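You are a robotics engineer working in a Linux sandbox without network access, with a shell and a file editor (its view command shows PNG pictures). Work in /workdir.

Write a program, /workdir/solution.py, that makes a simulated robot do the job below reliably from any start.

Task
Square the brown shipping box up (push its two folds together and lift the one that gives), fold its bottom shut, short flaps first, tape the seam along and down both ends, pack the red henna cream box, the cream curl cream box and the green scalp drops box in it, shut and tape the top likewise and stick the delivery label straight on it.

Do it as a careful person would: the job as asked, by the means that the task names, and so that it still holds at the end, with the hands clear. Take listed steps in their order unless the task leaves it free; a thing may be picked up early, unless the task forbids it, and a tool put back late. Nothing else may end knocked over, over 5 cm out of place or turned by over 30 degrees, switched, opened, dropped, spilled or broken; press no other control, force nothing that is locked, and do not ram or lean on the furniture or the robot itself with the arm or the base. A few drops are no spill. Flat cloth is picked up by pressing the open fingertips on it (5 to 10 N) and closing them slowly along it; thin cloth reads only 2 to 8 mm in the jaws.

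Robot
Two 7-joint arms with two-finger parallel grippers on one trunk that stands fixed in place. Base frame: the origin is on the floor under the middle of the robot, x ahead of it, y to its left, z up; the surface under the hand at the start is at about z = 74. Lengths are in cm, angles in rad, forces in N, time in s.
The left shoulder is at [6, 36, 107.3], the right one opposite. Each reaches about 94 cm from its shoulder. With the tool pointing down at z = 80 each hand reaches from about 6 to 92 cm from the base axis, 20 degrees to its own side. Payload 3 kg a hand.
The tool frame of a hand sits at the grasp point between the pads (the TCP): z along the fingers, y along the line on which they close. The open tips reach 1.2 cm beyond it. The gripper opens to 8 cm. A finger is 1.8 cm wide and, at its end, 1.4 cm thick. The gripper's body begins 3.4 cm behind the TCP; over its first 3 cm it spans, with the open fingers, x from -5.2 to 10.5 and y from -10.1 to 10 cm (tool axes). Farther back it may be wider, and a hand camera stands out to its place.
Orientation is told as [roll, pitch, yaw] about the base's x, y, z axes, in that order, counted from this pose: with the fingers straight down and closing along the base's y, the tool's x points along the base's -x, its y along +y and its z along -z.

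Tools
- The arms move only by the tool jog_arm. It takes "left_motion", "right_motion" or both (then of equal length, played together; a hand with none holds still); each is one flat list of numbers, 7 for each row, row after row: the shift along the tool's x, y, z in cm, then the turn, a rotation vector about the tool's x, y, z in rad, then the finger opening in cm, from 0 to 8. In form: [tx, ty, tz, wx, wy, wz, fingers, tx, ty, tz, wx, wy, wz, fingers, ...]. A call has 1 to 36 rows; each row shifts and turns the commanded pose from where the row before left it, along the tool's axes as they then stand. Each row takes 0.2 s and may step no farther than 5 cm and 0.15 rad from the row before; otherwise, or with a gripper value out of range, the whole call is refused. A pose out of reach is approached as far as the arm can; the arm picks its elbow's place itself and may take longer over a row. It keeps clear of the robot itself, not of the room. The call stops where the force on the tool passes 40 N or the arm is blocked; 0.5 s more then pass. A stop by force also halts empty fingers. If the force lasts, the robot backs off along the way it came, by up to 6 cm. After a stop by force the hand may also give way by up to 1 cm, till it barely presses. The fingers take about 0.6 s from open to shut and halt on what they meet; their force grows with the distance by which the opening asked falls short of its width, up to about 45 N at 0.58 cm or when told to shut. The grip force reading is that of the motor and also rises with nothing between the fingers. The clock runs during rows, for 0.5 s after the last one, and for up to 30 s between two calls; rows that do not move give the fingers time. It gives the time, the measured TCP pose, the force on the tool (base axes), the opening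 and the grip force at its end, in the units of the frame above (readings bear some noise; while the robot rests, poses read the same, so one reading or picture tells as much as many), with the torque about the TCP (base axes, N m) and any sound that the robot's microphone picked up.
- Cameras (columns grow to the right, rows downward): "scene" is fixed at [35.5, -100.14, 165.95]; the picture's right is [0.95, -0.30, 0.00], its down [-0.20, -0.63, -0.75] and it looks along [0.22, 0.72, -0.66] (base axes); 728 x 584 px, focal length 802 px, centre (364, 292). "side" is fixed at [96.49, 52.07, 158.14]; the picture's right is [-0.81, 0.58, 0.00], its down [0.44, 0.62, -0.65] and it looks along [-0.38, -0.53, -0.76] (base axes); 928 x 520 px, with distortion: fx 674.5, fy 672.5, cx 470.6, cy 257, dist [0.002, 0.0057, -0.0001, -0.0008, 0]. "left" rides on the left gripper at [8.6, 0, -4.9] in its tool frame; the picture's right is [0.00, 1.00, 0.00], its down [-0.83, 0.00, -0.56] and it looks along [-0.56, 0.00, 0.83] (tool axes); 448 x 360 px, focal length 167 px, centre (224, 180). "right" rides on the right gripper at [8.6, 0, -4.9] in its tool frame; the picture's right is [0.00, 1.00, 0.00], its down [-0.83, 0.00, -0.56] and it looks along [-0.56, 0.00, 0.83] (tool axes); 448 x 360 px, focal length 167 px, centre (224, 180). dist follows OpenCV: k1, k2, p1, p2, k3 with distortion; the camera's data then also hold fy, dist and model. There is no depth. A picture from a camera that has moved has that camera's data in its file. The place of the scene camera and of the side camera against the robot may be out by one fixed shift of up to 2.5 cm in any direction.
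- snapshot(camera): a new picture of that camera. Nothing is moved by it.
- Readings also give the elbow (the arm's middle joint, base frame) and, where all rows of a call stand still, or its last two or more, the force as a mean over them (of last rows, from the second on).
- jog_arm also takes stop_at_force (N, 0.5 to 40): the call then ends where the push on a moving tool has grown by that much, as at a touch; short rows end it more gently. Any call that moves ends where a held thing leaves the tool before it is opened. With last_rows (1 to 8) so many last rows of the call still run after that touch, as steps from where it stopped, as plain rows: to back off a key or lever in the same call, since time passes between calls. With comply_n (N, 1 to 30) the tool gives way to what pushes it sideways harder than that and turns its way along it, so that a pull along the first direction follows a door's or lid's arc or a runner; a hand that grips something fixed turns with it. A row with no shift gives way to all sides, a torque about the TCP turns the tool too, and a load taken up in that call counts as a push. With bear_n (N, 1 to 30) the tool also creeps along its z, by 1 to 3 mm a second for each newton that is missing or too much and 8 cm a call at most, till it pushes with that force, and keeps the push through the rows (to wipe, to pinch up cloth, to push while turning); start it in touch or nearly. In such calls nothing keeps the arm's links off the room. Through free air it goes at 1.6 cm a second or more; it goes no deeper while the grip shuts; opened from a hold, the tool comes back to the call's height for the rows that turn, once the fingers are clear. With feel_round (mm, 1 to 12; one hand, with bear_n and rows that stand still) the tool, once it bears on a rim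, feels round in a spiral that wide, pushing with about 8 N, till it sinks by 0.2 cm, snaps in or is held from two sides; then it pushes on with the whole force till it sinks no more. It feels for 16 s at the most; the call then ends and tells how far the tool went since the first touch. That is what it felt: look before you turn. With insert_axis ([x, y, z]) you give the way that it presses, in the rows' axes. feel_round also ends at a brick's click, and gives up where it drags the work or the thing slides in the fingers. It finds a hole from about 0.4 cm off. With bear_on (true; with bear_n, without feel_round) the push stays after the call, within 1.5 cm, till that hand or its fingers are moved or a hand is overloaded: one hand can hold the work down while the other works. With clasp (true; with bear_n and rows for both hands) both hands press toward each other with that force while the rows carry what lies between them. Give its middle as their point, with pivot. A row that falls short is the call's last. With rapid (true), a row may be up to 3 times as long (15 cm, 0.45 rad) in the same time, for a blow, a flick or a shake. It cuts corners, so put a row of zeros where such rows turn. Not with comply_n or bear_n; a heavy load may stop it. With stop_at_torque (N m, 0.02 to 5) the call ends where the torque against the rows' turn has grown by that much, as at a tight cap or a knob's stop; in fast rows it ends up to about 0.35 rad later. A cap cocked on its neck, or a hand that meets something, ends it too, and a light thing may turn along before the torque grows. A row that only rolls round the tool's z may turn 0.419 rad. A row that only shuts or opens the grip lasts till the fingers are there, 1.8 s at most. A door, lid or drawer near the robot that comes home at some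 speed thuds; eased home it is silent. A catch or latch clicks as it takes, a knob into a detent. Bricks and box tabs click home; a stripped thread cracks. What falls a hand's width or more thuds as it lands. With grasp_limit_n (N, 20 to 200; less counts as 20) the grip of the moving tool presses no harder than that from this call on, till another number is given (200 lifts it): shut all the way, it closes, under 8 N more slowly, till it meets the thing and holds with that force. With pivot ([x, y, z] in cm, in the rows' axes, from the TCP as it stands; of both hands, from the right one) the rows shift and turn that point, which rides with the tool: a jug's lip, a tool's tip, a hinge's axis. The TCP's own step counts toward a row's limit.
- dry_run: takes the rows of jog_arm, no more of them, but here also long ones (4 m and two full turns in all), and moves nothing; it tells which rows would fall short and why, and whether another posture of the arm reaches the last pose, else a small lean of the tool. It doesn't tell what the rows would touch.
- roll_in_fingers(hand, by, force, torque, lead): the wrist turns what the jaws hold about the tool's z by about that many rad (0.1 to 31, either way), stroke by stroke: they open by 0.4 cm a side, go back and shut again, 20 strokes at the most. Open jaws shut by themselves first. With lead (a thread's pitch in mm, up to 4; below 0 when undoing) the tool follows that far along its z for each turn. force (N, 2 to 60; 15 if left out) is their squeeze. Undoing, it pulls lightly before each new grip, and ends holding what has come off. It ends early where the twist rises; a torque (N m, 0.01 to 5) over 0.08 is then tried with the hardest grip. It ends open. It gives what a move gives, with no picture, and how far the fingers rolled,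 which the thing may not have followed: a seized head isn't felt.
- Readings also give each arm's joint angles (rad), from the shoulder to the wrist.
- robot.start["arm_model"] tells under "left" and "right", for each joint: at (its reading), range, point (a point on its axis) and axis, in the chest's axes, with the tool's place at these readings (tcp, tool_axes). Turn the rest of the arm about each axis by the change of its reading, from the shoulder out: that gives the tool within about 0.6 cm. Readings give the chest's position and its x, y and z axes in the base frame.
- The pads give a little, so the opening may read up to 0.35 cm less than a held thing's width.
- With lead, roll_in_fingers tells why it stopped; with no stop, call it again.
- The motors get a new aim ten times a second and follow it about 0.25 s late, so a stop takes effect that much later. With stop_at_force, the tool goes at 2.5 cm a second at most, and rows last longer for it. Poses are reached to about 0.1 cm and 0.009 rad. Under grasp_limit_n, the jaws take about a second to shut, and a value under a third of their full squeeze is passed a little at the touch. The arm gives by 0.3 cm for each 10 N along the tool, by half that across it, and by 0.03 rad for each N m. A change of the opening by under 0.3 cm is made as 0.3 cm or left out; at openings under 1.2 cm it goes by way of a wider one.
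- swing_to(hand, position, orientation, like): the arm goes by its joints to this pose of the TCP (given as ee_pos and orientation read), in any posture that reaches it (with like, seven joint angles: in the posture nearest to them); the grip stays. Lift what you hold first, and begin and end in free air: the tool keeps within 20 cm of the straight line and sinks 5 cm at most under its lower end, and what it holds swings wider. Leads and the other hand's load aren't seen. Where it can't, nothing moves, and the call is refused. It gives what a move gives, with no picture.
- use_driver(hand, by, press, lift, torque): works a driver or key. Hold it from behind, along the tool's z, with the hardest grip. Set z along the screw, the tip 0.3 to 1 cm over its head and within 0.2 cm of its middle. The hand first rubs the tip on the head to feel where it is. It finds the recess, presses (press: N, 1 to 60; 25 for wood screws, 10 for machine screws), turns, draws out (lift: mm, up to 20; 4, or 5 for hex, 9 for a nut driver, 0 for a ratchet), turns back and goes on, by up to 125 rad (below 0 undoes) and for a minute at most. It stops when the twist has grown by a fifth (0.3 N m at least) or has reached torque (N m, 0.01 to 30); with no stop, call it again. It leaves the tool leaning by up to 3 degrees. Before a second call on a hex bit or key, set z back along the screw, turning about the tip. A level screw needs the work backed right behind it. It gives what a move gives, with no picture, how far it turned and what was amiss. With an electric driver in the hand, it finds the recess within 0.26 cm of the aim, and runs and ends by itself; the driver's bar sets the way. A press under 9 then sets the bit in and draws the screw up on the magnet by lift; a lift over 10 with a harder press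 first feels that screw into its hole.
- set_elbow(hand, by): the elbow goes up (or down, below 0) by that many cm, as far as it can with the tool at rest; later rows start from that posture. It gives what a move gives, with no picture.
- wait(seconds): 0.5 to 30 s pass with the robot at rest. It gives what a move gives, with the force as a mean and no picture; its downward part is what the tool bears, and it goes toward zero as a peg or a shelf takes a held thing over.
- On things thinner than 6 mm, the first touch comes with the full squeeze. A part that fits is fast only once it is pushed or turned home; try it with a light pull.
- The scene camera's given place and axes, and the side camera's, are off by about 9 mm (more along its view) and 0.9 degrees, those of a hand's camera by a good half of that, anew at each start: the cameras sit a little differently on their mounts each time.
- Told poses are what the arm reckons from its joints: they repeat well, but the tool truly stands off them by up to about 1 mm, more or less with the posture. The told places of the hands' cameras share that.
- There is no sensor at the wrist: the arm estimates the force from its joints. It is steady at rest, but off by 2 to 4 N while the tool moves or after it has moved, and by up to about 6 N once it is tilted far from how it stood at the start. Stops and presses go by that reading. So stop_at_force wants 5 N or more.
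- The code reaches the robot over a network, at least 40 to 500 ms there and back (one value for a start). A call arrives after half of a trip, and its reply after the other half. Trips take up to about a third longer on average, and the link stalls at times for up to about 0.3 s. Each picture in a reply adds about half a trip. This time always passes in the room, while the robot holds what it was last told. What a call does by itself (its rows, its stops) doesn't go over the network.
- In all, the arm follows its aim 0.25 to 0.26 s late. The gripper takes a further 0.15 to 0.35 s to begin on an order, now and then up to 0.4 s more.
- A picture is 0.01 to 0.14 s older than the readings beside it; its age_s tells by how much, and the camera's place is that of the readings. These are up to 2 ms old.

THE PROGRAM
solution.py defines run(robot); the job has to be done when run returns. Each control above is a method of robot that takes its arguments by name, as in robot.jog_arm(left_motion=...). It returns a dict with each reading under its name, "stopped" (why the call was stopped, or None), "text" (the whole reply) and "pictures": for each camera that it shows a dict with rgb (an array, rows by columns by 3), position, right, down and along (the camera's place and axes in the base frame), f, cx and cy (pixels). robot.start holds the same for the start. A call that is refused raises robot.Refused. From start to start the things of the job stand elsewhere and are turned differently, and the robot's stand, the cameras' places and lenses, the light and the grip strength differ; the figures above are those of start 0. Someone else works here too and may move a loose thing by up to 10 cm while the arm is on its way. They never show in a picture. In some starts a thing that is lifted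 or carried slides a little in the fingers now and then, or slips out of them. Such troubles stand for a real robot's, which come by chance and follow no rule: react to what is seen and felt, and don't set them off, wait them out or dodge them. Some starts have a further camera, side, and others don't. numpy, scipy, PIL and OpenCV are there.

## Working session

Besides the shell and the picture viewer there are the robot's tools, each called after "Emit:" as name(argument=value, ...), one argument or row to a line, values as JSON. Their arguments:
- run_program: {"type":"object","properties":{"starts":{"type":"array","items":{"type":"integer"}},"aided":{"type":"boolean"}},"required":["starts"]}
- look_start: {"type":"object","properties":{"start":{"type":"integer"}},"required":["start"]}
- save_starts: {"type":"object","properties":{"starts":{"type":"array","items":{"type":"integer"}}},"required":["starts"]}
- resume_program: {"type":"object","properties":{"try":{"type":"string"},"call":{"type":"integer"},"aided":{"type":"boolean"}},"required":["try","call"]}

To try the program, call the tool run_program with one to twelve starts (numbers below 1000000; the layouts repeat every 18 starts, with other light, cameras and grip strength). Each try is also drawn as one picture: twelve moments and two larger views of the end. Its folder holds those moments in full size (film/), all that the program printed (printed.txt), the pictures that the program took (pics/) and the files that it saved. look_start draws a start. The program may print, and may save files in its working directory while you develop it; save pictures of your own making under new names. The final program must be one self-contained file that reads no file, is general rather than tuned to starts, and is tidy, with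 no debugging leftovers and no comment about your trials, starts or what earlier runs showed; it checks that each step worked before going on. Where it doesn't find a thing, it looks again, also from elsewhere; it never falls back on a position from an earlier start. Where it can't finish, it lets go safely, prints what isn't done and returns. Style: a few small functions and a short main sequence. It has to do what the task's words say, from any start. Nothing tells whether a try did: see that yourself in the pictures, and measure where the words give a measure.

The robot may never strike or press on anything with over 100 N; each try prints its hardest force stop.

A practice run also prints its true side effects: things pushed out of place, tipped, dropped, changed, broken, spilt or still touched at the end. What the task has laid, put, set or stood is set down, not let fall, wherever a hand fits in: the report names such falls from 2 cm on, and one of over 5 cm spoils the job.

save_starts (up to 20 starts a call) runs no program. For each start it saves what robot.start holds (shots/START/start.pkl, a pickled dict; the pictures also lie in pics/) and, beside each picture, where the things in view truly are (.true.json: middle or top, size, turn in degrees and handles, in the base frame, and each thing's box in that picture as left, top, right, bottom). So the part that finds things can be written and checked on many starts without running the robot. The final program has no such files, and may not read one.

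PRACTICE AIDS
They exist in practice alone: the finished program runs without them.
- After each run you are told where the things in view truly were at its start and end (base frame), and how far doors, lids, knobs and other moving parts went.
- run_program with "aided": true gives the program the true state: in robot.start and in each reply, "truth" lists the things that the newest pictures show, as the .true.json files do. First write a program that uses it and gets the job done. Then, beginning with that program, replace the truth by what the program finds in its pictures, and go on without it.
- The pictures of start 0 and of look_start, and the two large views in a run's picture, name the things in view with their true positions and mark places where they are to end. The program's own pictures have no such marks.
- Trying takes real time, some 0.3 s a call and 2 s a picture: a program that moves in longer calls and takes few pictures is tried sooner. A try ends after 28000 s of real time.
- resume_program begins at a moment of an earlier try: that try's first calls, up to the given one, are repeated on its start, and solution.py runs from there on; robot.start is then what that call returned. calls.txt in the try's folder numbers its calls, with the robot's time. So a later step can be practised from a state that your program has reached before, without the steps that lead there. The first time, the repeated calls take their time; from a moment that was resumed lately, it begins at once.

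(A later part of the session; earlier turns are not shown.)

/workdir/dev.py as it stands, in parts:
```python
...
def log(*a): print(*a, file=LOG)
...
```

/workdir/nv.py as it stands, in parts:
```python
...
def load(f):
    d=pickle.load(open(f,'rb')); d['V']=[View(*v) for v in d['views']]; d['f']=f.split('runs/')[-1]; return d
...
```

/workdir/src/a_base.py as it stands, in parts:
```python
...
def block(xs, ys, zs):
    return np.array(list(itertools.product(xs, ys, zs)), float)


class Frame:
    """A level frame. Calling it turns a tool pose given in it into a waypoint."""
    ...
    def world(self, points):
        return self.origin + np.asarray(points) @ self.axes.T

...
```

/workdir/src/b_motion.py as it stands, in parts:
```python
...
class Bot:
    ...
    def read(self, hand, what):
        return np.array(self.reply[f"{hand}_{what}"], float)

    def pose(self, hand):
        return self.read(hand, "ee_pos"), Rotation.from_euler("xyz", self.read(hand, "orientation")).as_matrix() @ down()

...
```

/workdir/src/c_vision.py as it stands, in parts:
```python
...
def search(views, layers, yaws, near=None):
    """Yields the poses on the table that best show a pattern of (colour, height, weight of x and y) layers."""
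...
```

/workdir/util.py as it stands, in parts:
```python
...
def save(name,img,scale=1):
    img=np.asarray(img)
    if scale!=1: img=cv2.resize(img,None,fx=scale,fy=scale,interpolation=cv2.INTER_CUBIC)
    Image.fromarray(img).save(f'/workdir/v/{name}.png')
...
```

View /workdir/v/a.png

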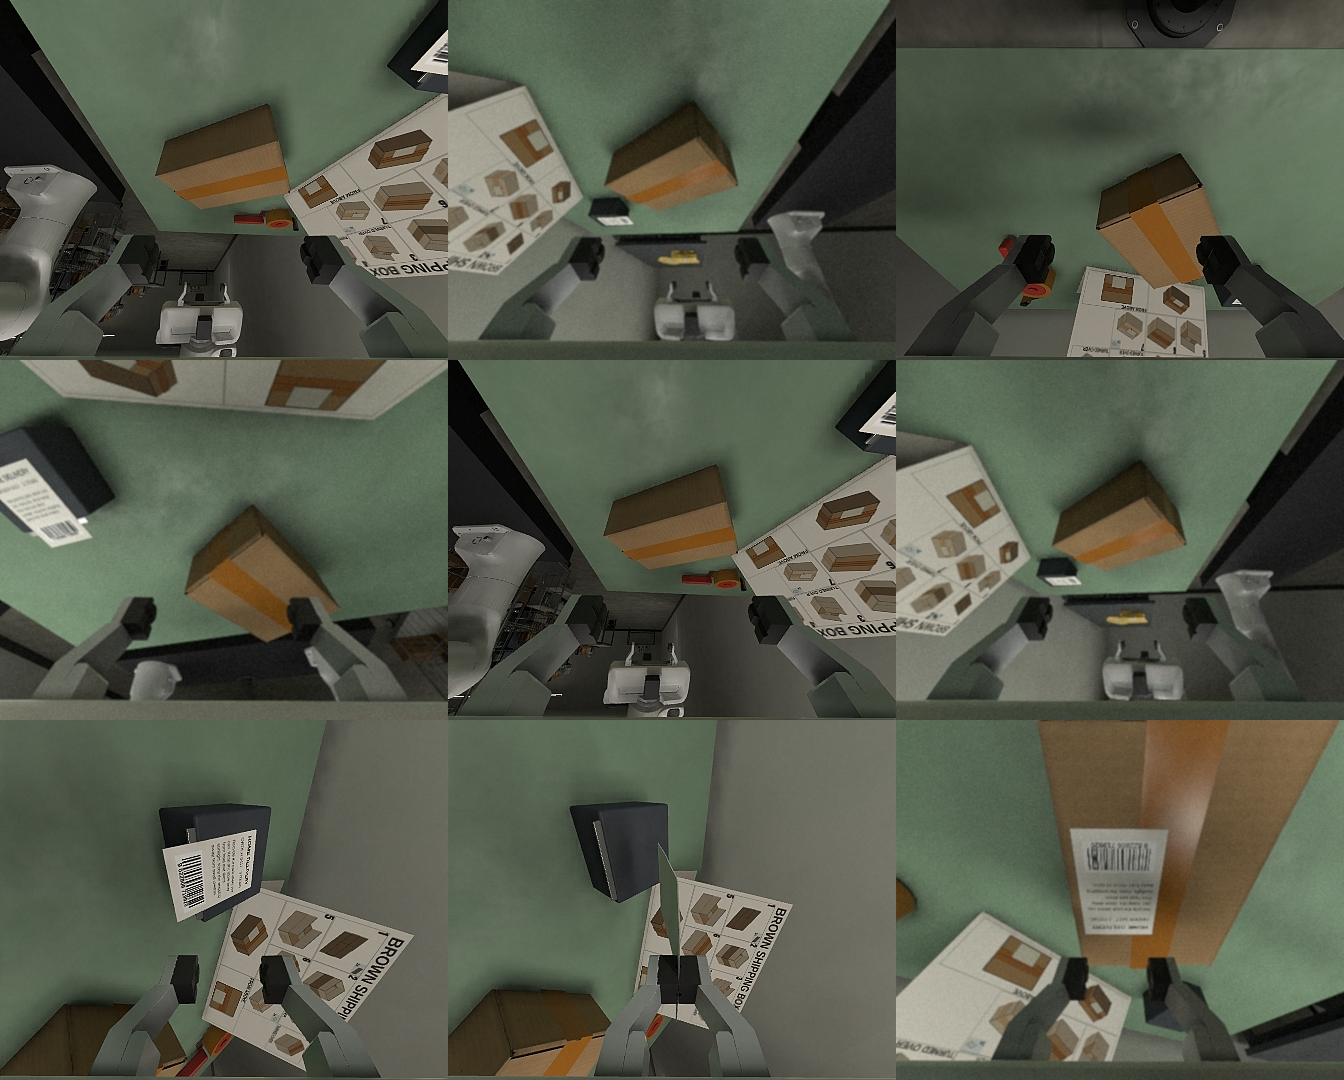

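```bash
cd /workdir && python3 - <<'E'
from PIL import Image
import numpy as np
def c(f,box):
    im=Image.open(f).convert('RGB').crop(box).resize((600,600),Image.LANCZOS); a=np.array(im)/255.; return Image.fromarray((np.clip(a*1.8,0,1)**.7*255).astype('uint8'))
im=Image.new('RGB',(1200,1200))
im.paste(c('runs/090_start102/pics/400_left.png',(185,135,325,275)),(0,0))
im.paste(c('runs/090_start102/pics/402_right.png',(180,135,330,285)),(600,0))
im.paste(c('runs/090_start101/pics/407_left.png',(185,135,325,275)),(0,600))
im.paste(c('runs/090_start101/pics/409_right.png',(180,135,330,285)),(600,600))
im.save('v/a.png')
E
```

```text
(no output)
```

View /workdir/v/a.png

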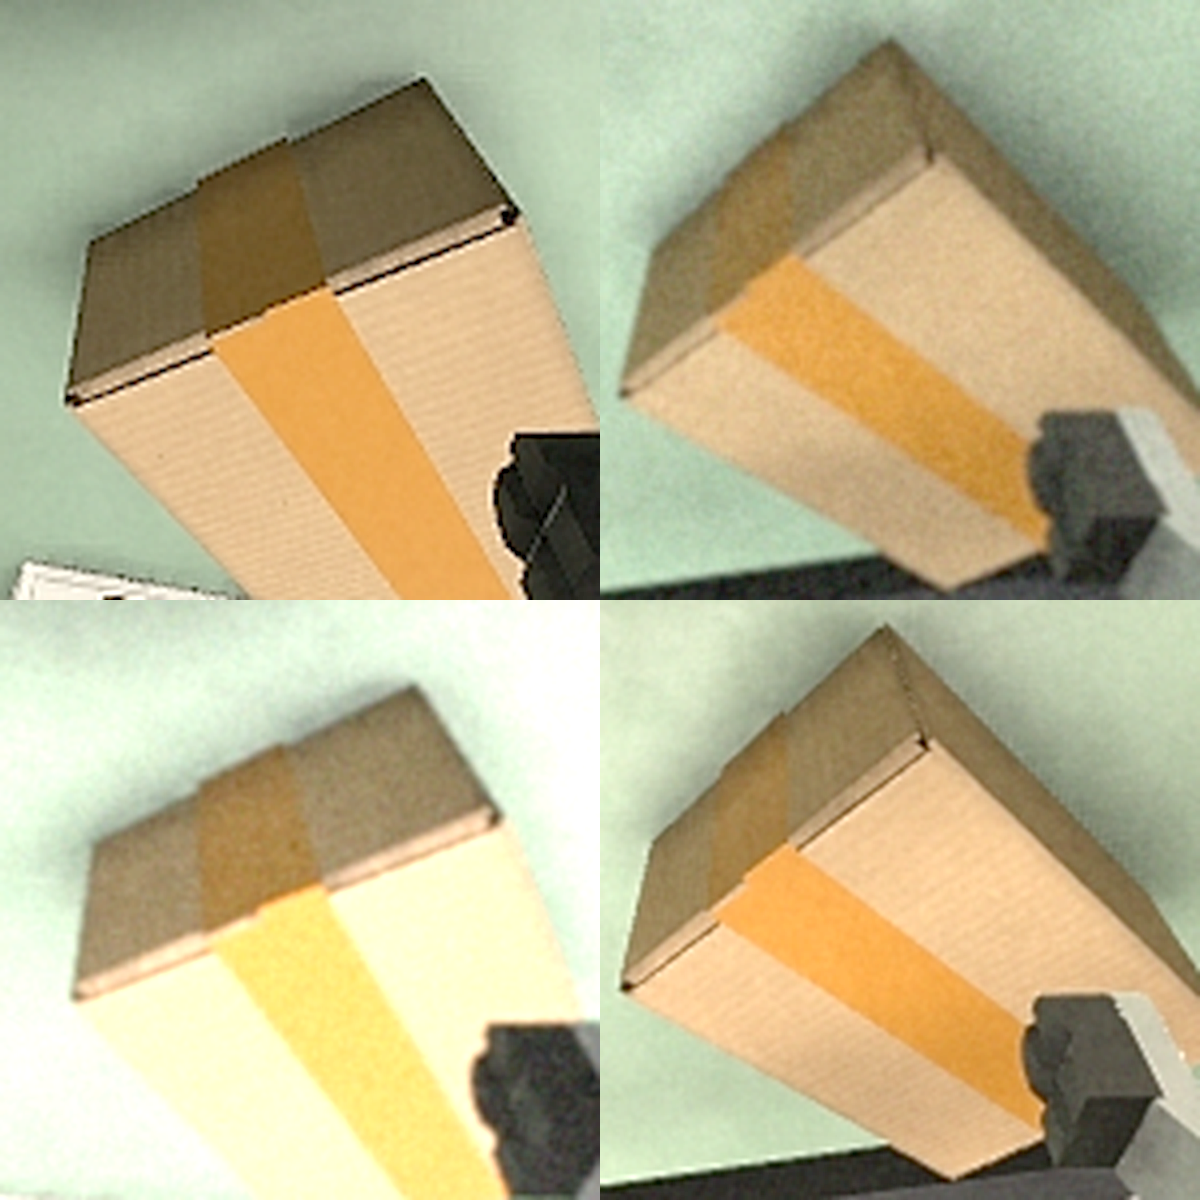

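```bash
cd /workdir && cat nv.py | head -40; python3 - <<'E'
from PIL import Image, ImageDraw
import numpy as np, glob, re, json
# near-end picture of the top taping = left picture taken in is_taped
def c(f,box):
    im=Image.open(f).convert('RGB').crop(box).resize((400,400),Image.BICUBIC); a=np.array(im)/255.; a=a/np.percentile(a,99); return Image.fromarray((np.clip(a,0,1)**.7*255).astype('uint8'))
im=Image.new('RGB',(1600,1600)); k=0
for d in sorted(glob.glob('runs/090_*')):
    L=[l for l in open(d+'/log.txt') if ' snap ' in l and l.startswith('#') and 'heard' not in l]
    P=sorted(glob.glob(d+'/pics/*.png'))
    idx=[i for i,l in enumerate(L) if 'is_taped' in l and 'left' in l]
    print(d,len(L),len(P),idx)
    P=P[len(P)-len(L):]
    for i in idx:
        t=c(P[i],(222,180,278,236)); ImageDraw.Draw(t).text((5,5),d[5:]+' '+P[i].split('/')[-1],fill=(255,0,0))
        im.paste(t,(400*(k%4),400*(k//4))); k+=1
im.resize((1400,1400)).save('v/a.png')
E
```

```text
# offline access to notes
import pickle,glob,sys,os
src=''.join(open(f).read() for f in sorted(glob.glob('/workdir/src/*.py'))); exec(src)
def load(f):
    d=pickle.load(open(f,'rb')); d['V']=[View(*v) for v in d['views']]; d['f']=f.split('runs/')[-1]; return d
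def notes(pat): return [load(f) for p in pat.split(',') for f in sorted(glob.glob('/workdir/runs/'+p))]
def sheet(ims,cols,w=None,name='a'):
    if w: ims=[cv2.resize(i,(w,int(w*i.shape[0]/i.shape[1])),interpolation=cv2.INTER_AREA if w<i.shape[1] else cv2.INTER_CUBIC) for i in ims]
    ims=list(ims)+[ims[0]*0]*(-len(ims)%cols)
    cv2.imwrite(f'/workdir/v/{name}.png',np.vstack([np.hstack(ims[k:k+cols]) for k in range(0,len(ims),cols)])[...,::-1])
def pic(d,k,g=.7): return np.ascontiguousarray((255*(d['views'][k][1]['rgb']/255.)**g).astype('u1'))
def txt(i,t): cv2.putText(i,t,(3,14),0,.45,(255,255,0),1); return i
def fm(v,n=1): return ','.join('%.*f'%(n,x) for x in np.atleast_1d(v))
runs/090_start100 97 101 [44, 88]
runs/090_start101 95 99 [44, 88]
runs/090_start102 94 98 [40, 87]
runs/090_start104 127 131 [57, 118]
runs/090_start105 99 103 [44, 90]
runs/090_start106 113 117 [57, 104]
runs/090_start74 114 118 [47, 107]
runs/090_start99 107 111 [40, 100]
```

View /workdir/v/a.png

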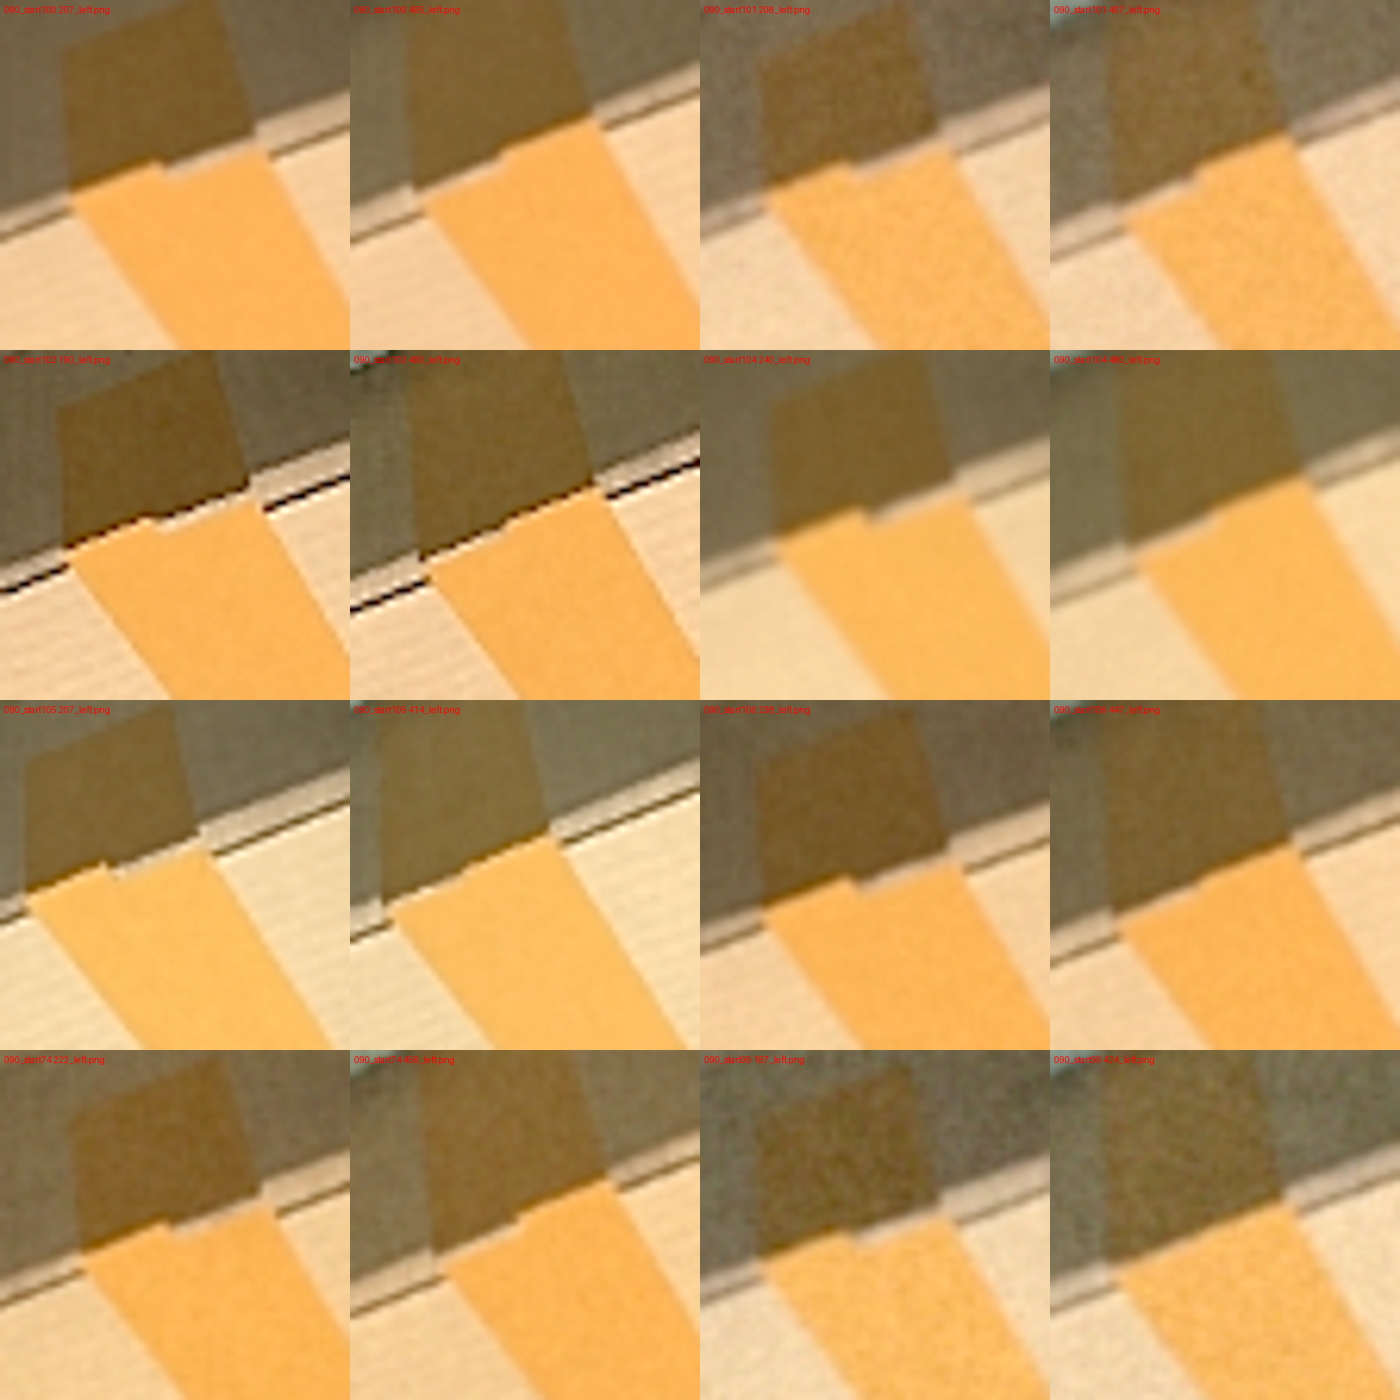

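```bash
cd /workdir && python3 - <<'E'
import glob,re,collections
C=collections.Counter()
for d in sorted(glob.glob('runs/08[269]_*')+glob.glob('runs/090_*')):
    L=[l for l in open(d+'/log.txt') if 'run_gun' in l and l.startswith('#')]
    runs=[];prev=-9
    for l in L:
        n=int(l[1:].split()[0])
        if n>prev+1: runs.append([])
        prev=n; runs[-1].append(l)
    for r in runs:
        s=[]
        for k,l in enumerate(r):
            m=re.search(r'heard: ([a-z, ]+?)(?: H| stopped| \|\||$)',l)
            s.append(''.join(w.strip()[0] for w in m.group(1).split(',')) if m else '.')
        g=re.search(r'g2.\d/(\d+)',r[2]) if len(r)>2 else None
        key=' '.join(s); C[key]+=1
        if key.count('s')!=1: print(d[5:],g and g.group(1),key)
print(C.most_common(8))
E
```

```text
082_start58 29 . . . r . r rr . . rrrr r rsr s .
082_start61 34 . . . r . r rr . . rrrr r rsr s .
082_start65 44 . . . r . r rr . . rrr
082_start65 44 . . . r . r rr . . rrr
082_start65 44 . . . r . r rr . . rrr
086_start13 22 . . . r . r rr . . rrr . rsr s .
086_start74 None . . t
086_start75 24 . . . r . r rr . . rrr . rsr s .
086_start84 30 . . . r . r rr . . rrr r rsr s .
090_start102 26 . . . r . r rr . . rrr r rsr s .
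[('. . . r . r rr . . rrrr . r s .', 16), ('. . . r . r rr . . rrr r r s .', 11), ('. . . r . r rr . . rrr r r . s', 8), ('. . . r . r rr . . rrr . rr . s', 5), ('. . . r . r rr . . rrr', 3), ('. . . r . r rr . . rrr . r s .', 3), ('. . . r . r rr . . rrrr . r . s', 3), ('. . . r . r rr . . rrr . rr s .', 3)]
```

```bash
cd /workdir && for d in 082_start58 082_start61 086_start13 086_start75 086_start84 090_start102; do echo "$d $(grep -E '^== (5|6|11|12)' runs/$d/log.txt | awk '{printf "%s:%s ",$2,$(NF-2)}')"; grep -B1 -A1 "rip, snap, rip" runs/$d/log.txt | sed 's/ jog_  */ /; s/ g8.0//g; s/ ||.*//' | cut -c1-170; done; echo; for d in 090_start105 090_start99 090_start106 090_start74; do grep "run_gun:119[56]" runs/$d/log.txt | sed 's/ jog_  */ /; s/ g8.0//g; s/ ||.*//' | cut -c1-170; done
```

```text
082_start58 5:127 6:180 11:311 12:364 
#346 run_gun:1160 |r 27.4,-31.8,89.2 e -0.1,0.1,0 F 0,-1,-2 g2.3/29 T0.16 !! heard: rip H -4.64,1.41,-0.10 t91
#347 run_gun:1161 |r 28.0,-31.5,85.9 e -0.3,-0.1,0 F -8,-6,-1 g2.3/29 T0.58 !! heard: rip, snap, rip H -4.61,1.38,-0.11 t91
#348 run_gun:1162 |r 38.5,-25.4,105.9 e 0,0,-0.1 F -0,-1,-4 g2.2/29 T0.02 !! heard: snap H -4.63,1.66,-0.09 t90
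082_start61 5:100 6:153 11:375 12:428 
#410 run_gun:1160 |r 27.1,-30.7,89.2 e -0.1,0,0 F -1,1,-4 g2.3/34 T0.39 !! heard: rip H -4.54,1.48,-0.06 t90
#411 run_gun:1161 |r 27.7,-30.4,85.9 e -0.3,-0.2,-0.1 F -12,-7,-2 g2.3/34 T1.10 !! heard: rip, snap, rip H -4.48,1.53,-0.17 t91
#412 run_gun:1162 |r 38.1,-24.6,105.6 e 0,0,-0.1 F 0,0,-6 g2.2/34 T0.08 !! heard: snap H -4.38,1.69,-0.11 t90
086_start13 5:124 6:203 11:390 12:444 
#426 run_gun:1164 |r 28.1,-37.1,89.1 e 0,0,-0.1 F 2,0,1 g2.2/22 T0.30 H -4.62,1.67,-0.11 t90
#427 run_gun:1165 |r 28.8,-36.7,85.9 e -0.2,0,-0.1 F -3,-4,0 g2.3/22 T0.65 !! heard: rip, snap, rip H -4.70,1.38,-0.17 t91
#428 run_gun:1166 |r 39.4,-30.8,105.9 e -0.1,0,-0.1 F 2,0,0 g2.2/22 T0.20 !! heard: snap H -4.61,1.72,-0.09 t90
086_start75 5:134 6:187 11:326 12:379 
#361 run_gun:1164 |r 27.3,-32.4,89.2 e 0,-0.2,-0.1 F -1,-1,-2 g2.2/24 T0.36 H -4.98,1.68,-0.15 t90
#362 run_gun:1165 |r 28.0,-31.9,86.0 e -0.2,-0.3,0 F -8,-4,0 g2.3/24 T0.77 !! heard: rip, snap, rip H -4.99,1.28,-0.18 t91
#363 run_gun:1166 |r 38.7,-25.6,106.4 e 0,-0.1,0 F 1,0,-2 g2.2/25 T0.08 !! heard: snap H -4.97,1.68,-0.17 t90
086_start84 5:83 6:136 11:352 12:406 
#387 run_gun:1164 |r 28.6,-31.6,89.1 e 0,0,-0.1 F -3,-2,-4 g2.2/29 T0.48 !! heard: rip H -4.60,1.61,-0.04 t90
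#388 run_gun:1165 |r 29.2,-31.2,85.8 e -0.3,-0.2,-0.2 F -12,-7,-1 g2.3/29 T0.73 !! heard: rip, snap, rip H -4.59,1.43,-0.05 t90
#389 run_gun:1166 |r 39.6,-24.9,105.7 e -0.1,0.1,-0.2 F -3,-2,-3 g2.2/29 T-0.14 !! heard: snap H -4.48,1.65,-0.12 t90
090_start102 5:103 6:158 11:300 12:355 
#337 run_gun:1194 |r 26.7,-31.1,89.1 e 0,0,-0.2 F 0,1,-8 g2.2/25 T0.41 !! heard: rip H -4.65,1.63,0.17 t90
#338 run_gun:1195 |r 27.4,-30.7,85.8 e -0.2,-0.1,-0.2 F -9,-3,-7 g2.4/25 T1.20 !! heard: rip, snap, rip H -4.64,1.39,0.13 t91
#339 run_gun:1196 |r 37.9,-24.7,105.9 e 0,0,-0.1 F -1,1,-7 g2.2/25 T0.31 !! heard: snap H -4.58,1.65,0.11 t90

#159 run_gun:1195 |r 27.8,-31.4,94.2 e -0.2,-0.1,-0.1 F -11,-2,1 g2.2/28 T0.45 !! heard: rip H -4.63,1.64,0.02 t90
#160 run_gun:1196 |r 38.3,-25.4,114.3 e 0,0,-0.1 F -3,4,-2 g2.2/28 T-0.12 !! heard: snap H -4.58,1.70,0.08 t89
#353 run_gun:1195 |r 27.1,-30.7,85.9 e -0.3,-0.2,-0.1 F -11,-2,0 g2.2/28 T0.62 !! heard: rip H -4.76,1.50,0.03 t90
#354 run_gun:1196 |r 37.9,-24.6,106.2 e 0,0,0 F -2,3,-1 g2.2/28 T-0.24 !! heard: snap H -4.78,1.72,0.03 t90
#141 run_gun:1195 |r 28.6,-31.1,94.4 e -0.2,-0.3,0 F -7,-2,-1 g2.2/33 T0.56 !! heard: rip H -4.21,1.64,0.03 t90
#142 run_gun:1196 |r 38.9,-25.0,114.2 e 0,0,0.1 F 1,1,-5 g2.2/33 T0.03 H -4.23,1.69,0.04 t89
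#364 run_gun:1195 |r 27.9,-30.8,86.0 e -0.4,-0.3,0.1 F -11,-3,0 g2.2/33 T0.80 !! heard: rip H -4.38,1.67,0.15 t90
#365 run_gun:1196 |r 38.5,-24.8,105.9 e -0.1,-0.1,0.1 F 0,1,-4 g2.2/33 T-0.01 !! heard: snap H -4.37,1.71,0.09 t90
#187 run_gun:1195 |r 28.1,-31.6,94.2 e -0.1,-0.3,-0.2 F -9,-3,-4 g2.2/30 T0.80 !! heard: rip, rip H -4.39,1.66,-0.08 t90
#188 run_gun:1196 |r 38.5,-25.6,114.1 e 0.1,-0.1,-0.1 F -1,1,-5 g2.2/30 T0.35 H -4.40,1.69,-0.09 t89
#384 run_gun:1195 |r 27.2,-30.8,85.7 e -0.3,-0.1,-0.2 F -12,-4,-3 g2.2/30 T0.98 !! heard: rip H -4.49,1.61,0.24 t90
#385 run_gun:1196 |r 37.7,-24.7,105.8 e -0.1,0.1,-0.2 F -1,2,-5 g2.2/30 T0.26 !! heard: snap H -4.53,1.66,0.30 t91
#170 run_gun:1195 |r 28.7,-31.2,94.2 e -0.2,-0.2,-0.2 F -8,-5,-3 g2.2/43 T0.80 !! heard: rip H -4.32,1.65,0.13 t90
#171 run_gun:1196 |r 39.0,-25.2,114.0 e 0,0,-0.1 F 1,1,-4 g2.2/43 T0.39 H -4.31,1.71,0.19 t90
#392 run_gun:1195 |r 27.8,-30.7,86.0 e -0.3,-0.3,0 F -11,-8,-2 g2.2/43 T1.12 !! heard: rip H -4.39,1.69,0.06 t90
#393 run_gun:1196 |r 38.4,-24.8,105.8 e 0.1,0,0 F 2,1,-4 g2.2/43 T0.26 H -4.36,1.63,0.11 t90
```

```bash
cd /workdir && cat > tw.py <<'E'
exec(open('nv.py').read())
import json
from PIL import Image
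for d in sorted(glob.glob('runs/'+sys.argv[1]+'_*')):
    A=open(d+'/log.txt').read().split('\n')
    L=[(k,l) for k,l in enumerate(A) if ' snap ' in l and l.startswith('#') and 'heard' not in l]
    P=sorted(glob.glob(d+'/pics/*.png')); P=P[len(P)-len(L):]
    out=[]
    for (k,l),f in zip(L,P):
        if 'is_taped' not in l: continue
        b=[x for x in A[:k] if x.startswith('    box')][-1].split(); rim=float(b[1]); pose=[float(v) for v in b[2].split(',')]
        box=Frame(*pose[:3],rim); c=json.load(open(f[:-3]+'json')); im=np.array(Image.open(f).convert('RGB')).astype(float)+1
        def pr(p):
            q=box.world(p)-c['position']; return np.stack([c['cx']+c['f']*(q@c['right'])/(q@c['along']),c['cy']+c['f']*(q@c['down'])/(q@c['along'])],-1)
        x=-12.4 if 'left' in l else 12.4; Y=np.log(im[...,0]/im[...,2]); Z=-np.arange(.5,9.6,.5)
        s=lambda y:np.mean([map_coordinates(Y,pr(block((x,),(y+e,),Z)).T[::-1],order=1) for e in(-1,0,1)],0)
        v=s(0)-(s(5)+s(-5))/2
        out.append(('near ' if x<0 else 'far ')+''.join('#' if a>.2 else '+' if a>.1 else '.' for a in v))
    print(d[5:].ljust(14),' | '.join(out))
E
python3 tw.py 090; python3 tw.py 086
```

```text
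090_start100   near ############+...... | far ############....... | near ################### | far ###################
090_start101   near ###########+....... | far ############+...... | near ################### | far ###################
090_start102   near ###########+....... | far ###########+....... | near ################### | far ###################
090_start104   near ###########+....... | far ############....... | near ################### | far ###################
090_start105   near ############....... | far ###########........ | near ################### | far ###################
090_start106   near ###########+....... | far ###########+....... | near ################### | far ###################
090_start74    near ###########........ | far ###########........ | near ################### | far ###################
090_start99    near ##########+........ | far ###########+....... | near ################### | far ###################
086_start13    near #############+..... | far ##########+........ | near ################### | far ###################
086_start65    near #############...... | far ############+...... | near ################### | far ###################
086_start73    
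086_start74    
086_start75    near ##############+.... | far ###########+....... | near ################### | far ###################
086_start78    
086_start80    near ############+...... | far ############....... | near ##################. | far ###################
086_start82    near ###########........ | far ###########........ | near ################### | far ###################
086_start84    near ############+...... | far ############+...... | near ################### | far ###################
```

```bash
cd /workdir; cat src/c_vision.py
```

```text
# ---------------------------------------------------------------- vision

# Ranges of log(red / green), log(blue / green) and log(green), all relative to the table's colour.
COLOURS = {"table": ((-.08, .08), (-.12, .09), (-1.2, 1)), "card": ((.25, .5), (-.42, -.08), (-2, 1)),
           "red": ((.33, 9), (-.07, 1), (-2, 1)), "cream": ((.16, .29), (-.08, .075), (-.1, 2)),
           "green": ((-9, -.1), (-9, 0), (-1.2, 1)), "white": ((.1, .22), (.085, .25), (.1, 2)),
           "tape": ((.33, 1), (-2, -.42), (-2, 1))}
CELL, CORNER = .5, vec(15, -95)         # the map of the table
WIDE = (16, 9, 5, 3, 2)                 # how far edges are sought, in pixels, from a rough guess on
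GRID = np.stack(np.meshgrid(*[c + CELL * np.arange(n) for c, n in zip(CORNER, (190, 320))], indexing="ij"), -1)


def table_colour(pictures):
    pixels = np.vstack([p["rgb"][:220:3, ::3].reshape(-1, 3) for p in pictures]) + 4.
    greenish = (pixels[:, 1] > 1.02 * pixels[:, 0]) & (pixels[:, 1] > pixels[:, 2]) & (pixels[:, 1] > 50)
    return np.median(pixels[greenish], 0)


class View:
    """A hand camera's picture. mount is the camera's error of place and axes, shared by its views."""

    def __init__(self, hand, picture, table, mount):
        self.hand, self.mount = hand, mount
        self.place = vec(*picture["position"])
        self.axes = Rotation.from_matrix(np.c_[picture["right"], picture["down"], picture["along"]]).as_matrix()
        self.focal, self.centre = vec(picture["f"], picture.get("fy", picture["f"])), vec(picture["cx"], picture["cy"])
        image = picture["rgb"].astype(np.float32)
        if picture.get("dist") is not None:
            image = cv2.undistort(image, np.r_[np.c_[np.diag(self.focal), self.centre], [[0, 0, 1]]], vec(*picture["dist"]))
        self.rgb = (cv2.GaussianBlur(image, (0, 0), .7) + 4) / table.astype(np.float32)
        self.limit = vec(image.shape[1], self.project(picture["fingertips"])[1]) - 4

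    def mask(self, colour):
        red, green, blue = np.log(self.rgb).transpose(2, 0, 1)
        tests = zip((red - green, blue - green, green), COLOURS[colour])
        return np.all([(low < value) & (value < high) for value, (low, high) in tests], 0).astype(np.float32)

    def contrast(self, colour):
        """A picture in which a thing of that colour is brighter than what lies round it."""
        warmth = self.rgb[..., 0] - self.rgb[..., 1]
        return {"green": -warmth, "white": self.rgb[..., 2] - .3}.get(colour, warmth)

    def project(self, points, mount=None):
        mount = self.mount if mount is None else mount
        local = ((points - self.place) @ self.axes - mount[:3]) @ rot(np.radians(mount[3:]))
        return self.centre - .5 + self.focal * local[..., :2] / np.maximum(local[..., 2:], .5)

    def shows(self, pixels):
        """Which of the pixels lie in the picture, above the fingers."""
        return ((pixels > 3) & (pixels < self.limit)).all(-1)


def sample(image, pixels):
    return map_coordinates(image, [pixels[..., 1], pixels[..., 0]], order=1, mode="nearest")


def share(views, colour, points):
    """For each point, the share of the views of it that show the colour there, and their number."""
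    hits, count = np.zeros((2, *points.shape[:-1]))
    for view in views:
        pixels = view.project(points)
        seen = view.shows(pixels)
        hits += seen * sample(view.mask(colour), pixels)
        count += seen
    return hits / np.maximum(count, 1), count


def level(z):
    return np.dstack([GRID, np.full(GRID.shape[:2], z)])


def search(views, layers, yaws, near=None):
    """Yields the poses on the table that best show a pattern of (colour, height, weight of x and y) layers."""
    maps = [share(views, colour, level(z))[0].astype(np.float32) for colour, z, _ in layers]
    offsets = np.stack(np.meshgrid(*[CELL * np.arange(-56, 57)] * 2, indexing="ij"), -1)
    scores = []
    for yaw in yaws:
        kernels = [weight(*np.moveaxis(offsets @ rz(yaw)[:2, :2], -1, 0)).astype(np.float32) for _, _, weight in layers]
        scores.append(np.mean([cv2.filter2D(m, -1, k / k[k > 0].sum(), borderType=cv2.BORDER_CONSTANT)
                               for m, k in zip(maps, kernels)], 0))
    best = np.max(scores, 0) * (GRID[..., 0] < 96 if near is None else norm(GRID - near[:2], axis=-1) < 16)
    for _ in range(3):
        cell = np.unravel_index(best.argmax(), best.shape)
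        yield vec(*GRID[cell], yaws[np.argmax([score[cell] for score in scores])])
        best[norm(GRID - GRID[cell], axis=-1) < 7] = 0


def patch(length, width, centre=(0, 0), rim=2.5):
    """A weight that is 1 on a rectangle and negative round it."""
    def weight(x, y):
        outside = np.maximum(abs(x - centre[0]) - length / 2, abs(y - centre[1]) - width / 2)
        return np.where(outside < 0, 1, -.5 * (outside < rim))
    return weight


def outline(view, parts):
    """Points along the silhouette of convex parts: corner numbers, the share between them, and the normals."""
    pixels, first = view.project(np.vstack(parts)), np.cumsum([0] + [len(part) for part in parts])
    hulls = [a + cv2.convexHull(pixels[a:b].astype(np.float32), returnPoints=False)[:, 0] for a, b in zip(first, first[1:])]
    rows = []
    for hull in hulls:
        for i, j in zip(hull, np.roll(hull, -1)):
            length = norm(pixels[j] - pixels[i])
            if 1 < length < 2000:
                normal = (pixels[j] - pixels[i])[::-1] * (1, -1) / length
                rows += [(i, j, t, *normal) for t in np.linspace(0, 1, 3 + int(min(length / 5, 60)))[1:-1]]
    rows = np.reshape(rows, (-1, 5))
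    at = view.project(between(parts, rows))
    keep = view.shows(at)
    for hull in hulls:
        corners, edges = pixels[hull], pixels[np.roll(hull, -1)] - pixels[hull]
        offsets = (at + .3 * rows[:, 3:])[:, None] - corners
        keep &= (offsets[..., 0] * edges[:, 1] - offsets[..., 1] * edges[:, 0] > 0).any(1)
    return rows[keep]


def between(parts, rows):
    corners = np.vstack(parts)
    return corners[rows[:, 0].astype(int)] * (1 - rows[:, 2:3]) + corners[rows[:, 1].astype(int)] * rows[:, 2:3]


def find_edges(view, colour, parts, reach):
    """Looks across the silhouette for the thing's edge. Gives the rows with one, its pixels, and the rows' number."""
    rows = outline(view, parts)
    at, steps = view.project(between(parts, rows)), np.arange(-reach - 1.5, reach + 1.6, .5)
    profile = sample(view.contrast(colour), at[:, None] + steps[:, None] * rows[:, None, 3:])
    drop = profile[:, :-6] - profile[:, 6:]
    inner, each = (drop - .5 * abs(profile[:, 6:]))[:, 1:-1], np.arange(len(rows))
    peak = inner.argmax(1) + 1
    before, top, after = (drop[each, peak + k] for k in (-1, 0, 1))
    found = (inner.max(1) > .025) & (2 * top > before + after)
    shift = steps[peak + 3] + .5 * np.clip((after - before) / np.maximum(4 * top - 2 * before - 2 * after, 1e-6), -2, 2)
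    return rows[found], (at + shift[:, None] * rows[:, 3:])[found], len(rows)


def fit(views, models, guesses, reaches=WIDE[1:], calibrate=False):
    """Fits models (colour, shape function) to their edges in the views.

    Gives their parameters and the share of each outline that lies on an edge. With calibrate
    the cameras' mounts are fitted too.
    """
    cuts = np.cumsum([len(guess) for guess in guesses])
    mounts = {view.hand: view.mount for view in views}
    start = np.concatenate([*guesses, *(mounts.values() if calibrate else ())])
    firmness = np.concatenate([np.where(np.arange(len(guess)) < 2, 1, .2) for guess in guesses] + [np.ones(len(start) - cuts[-1])])

    def errors(values):
        *poses, rest = np.split(values, cuts)
        trial = dict(zip(mounts, rest.reshape(-1, 6)))
        shapes = [shape(pose) for (_, shape), pose in zip(models, poses)]
        return [((view.project(between(shapes[n], rows), trial.get(view.hand)) - pixels) * rows[:, 3:]).sum(1)
                for n, view, rows, pixels, _ in edges]

    def residuals(values, scale):
        error = np.concatenate(errors(values)) / scale
        return np.r_[scale * np.sign(error) * np.sqrt(np.log1p(error ** 2)), firmness * (values - start)]

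    values = start
    for reach in reaches:
        poses = np.split(values, cuts)[:-1]
        edges = [(n, view, *find_edges(view, colour, shape(poses[n]), reach))
                 for n, (colour, shape) in enumerate(models) for view in views]
        values = start + least_squares(lambda step: residuals(start + step, reach / 4), values - start, method="lm",
                                       x_scale=1., max_nfev=15 * len(start)).x
        for mount, new in zip(mounts.values(), values[cuts[-1]:].reshape(-1, 6)):
            mount[:] = new
    good, total = np.zeros((2, len(models)))
    for (n, *_, count), error in zip(edges, errors(values)):
        good[n] += (abs(error) < 1.5).sum()
        total[n] += count
    return np.split(values, cuts)[:-1], good / np.maximum(total, 25)


# ---------------------------------------------------------------- the things

def rigid(colour, *parts):
    return colour, lambda pose: [Frame(*pose, TABLE).world(part) for part in parts]


def disc(x, y, radius, zs):
    return np.array([rz(a) @ vec(radius, 0, z) + (x, y, 0) for a in range(0, 360, 15) for z in zs])


def carton_block(name):
    length, width, height = CARTONS[name]
    return block((-length / 2, length / 2), (-width / 2, width / 2), (0, height))


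# The flat box has x toward the fold that gives and y toward its top flaps. The gun's origin is where it is
# gripped, with x toward its roller. The label has x toward the end that lies on the feeder.
ROLL = disc(8.92, 2.65, 5.33, (.5, 5.55))
HANDLE = np.vstack([block((-9.8, 2.8), (-.95, .95), (1.6, 4.25)), block((-9.3, 2.8), (-.45, .45), (1.1, 4.75))])
LABEL = block((-5.7, 5.7), (-3.8, 3.8), (0,))
MODELS = {name: rigid(name, carton_block(name)) for name in CARTONS}
MODELS["flat"] = rigid("card", block((-20.5, 3.5), (-13.6, 13.6), (0, .35)), block((-3.5, 20.5), (-13.6, 13.6), (1.05, 1.4)),
                       block((-20.5, -3.5), (-13.15, 13.15), (.45, .8)), block((3.5, 20.5), (-13.15, 13.15), (.3, .65)))
MODELS["label"] = rigid("white", LABEL + (0, 0, 7.5))
MODELS["gun"] = rigid("red", ROLL, HANDLE)
PATTERNS = {name: ([(name, TABLE + size[2], patch(*size[:2]))], range(-90, 90, 10)) for name, size in CARTONS.items()}
PATTERNS["flat"] = [("card", TABLE + 1, patch(41, 27.2))], range(-180, 0, 4)
PATTERNS["label"] = [("white", TABLE + 7.5, patch(11.4, 7.6, rim=2))], range(-90, 90, 10)
PATTERNS["gun"] = [("red", TABLE + 4.4, patch(12, 2.4, (-3.8, 0), 2)), ("red", TABLE + 5.5, patch(6, 6, (8.9, 2.6), 2)),
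                   ("tape", TABLE + 4.5, lambda x, y: 1. * (abs(np.hypot(x - 8.9, y - 2.6) - 4.6) < 1))], range(-180, 180, 8)

# How a tape gun that has fallen may lie: its roll, its pitch and the height of its handle. Each is a quarter turn from the next.
RESTS = {"gun upside down": (180, 0, 2.8), "gun on its back": (270, 21.5, 4.5), "fallen gun": (0, 0, 2.9)}


def resting(rest, points):
    roll, pitch, height = RESTS[rest]
    return (points - (0, 0, 2.9)) @ (ry(-pitch) @ rx(roll)).T + (0, 0, height)


MODELS |= {rest: rigid("red", resting(rest, ROLL), resting(rest, HANDLE)) for rest in RESTS}
PATTERNS |= {rest: ([PATTERNS["gun"][0][0], ("tape", TABLE + 5, patch(11, 9, resting(rest, ROLL).mean(0)[:2], 0))], range(-180, 180, 8))
             for rest in RESTS}


def box_parts(skew, flaps, lower_flaps):
    """The walls and the flaps, from the middle of the rim. The upper flaps are those at -x, +x, -y and +y."""
    along, across, up = vec(1, 0, 0), rz(-skew)[:, 1], vec(0, 0, 1)
    parts = [np.vstack([block((-x, x), (-y, y), (-10.1, -.1)) for x, y in ((12, 8.72), (12.22, 8.1))]) @ [along, across, up]]
    hinges = [(-END * along - up / 4, -across, 7.9), (END * along - up / 4, across, 7.9),
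              (-WALL * across, along, 11.6), (WALL * across, -along, 11.6)]
    for (middle, axis, half), angle in zip(hinges, flaps):
        flap, axes = block((-half, half), (-.17, .17), (0, 8.5)), [axis, np.cross(up, axis), up]
        parts += [middle + flap @ rx(angle) @ axes] + [(middle + flap @ axes) * (1, 1, -1) - 10.1 * up] * lower_flaps
    return parts


def fit_box(views, rim, pose):
    """Finds the box near a pose: x, y, yaw, skew and the upper flaps' angles. With no rim it lies on its side."""
    def shape(pose):
        parts = box_parts(pose[3], pose[4:], rim != UPRIGHT)
        if rim:
            return [Frame(*pose[:3], rim).world(part) for part in parts]
        return [Frame(*pose[:3], TABLE + .25 + WALL * cos(pose[3])).world((part + (0, 0, 5.05)) @ rx(-90)) for part in parts]

    layers = ([("card", z, patch(24.6, 17.6)) for z in (TABLE + 1, rim - 1)] if rim else
              [("card", TABLE + .5 + WALL * cos(pose[3]) * (1 + k), patch(24.6, 27, (k * WALL * sin(pose[3]), 0))) for k in (-1, 1)])
    place = next(search(views, layers, pose[2] + np.arange(-40, 41, 8), pose))
    (rough,), _ = fit(views, [("card", shape)], [np.r_[place, pose[3:]]], WIDE[:3])
    (pose,), (quality,) = fit(views, [("card", shape)], [np.r_[rough[:4], pose[4:]]])
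    return quality, pose


def orient_flat(views, pose):
    """Turns the flat box's pose by half a turn if the dark slots between its flaps lie the other way."""
    def brightness(x):
        ratios = []
        for view in views:
            lines = block((-12, -10, -8, 8, 10, 12), x + np.arange(-2, 2.1, .25), (1,))[:, [1, 0, 2]].reshape(6, -1, 3)
            pixels = view.project(Frame(*pose, TABLE).world(lines))
            values = sample(view.rgb[..., 1], pixels)[view.shows(pixels).all(1)]
            ratios += [line.min() / np.median(line) for line in values]
        return np.median(ratios or [.8])
    return turned(pose, wrap(pose[2] + 180 * (brightness(3.5) < brightness(-3.5)), -90))
```

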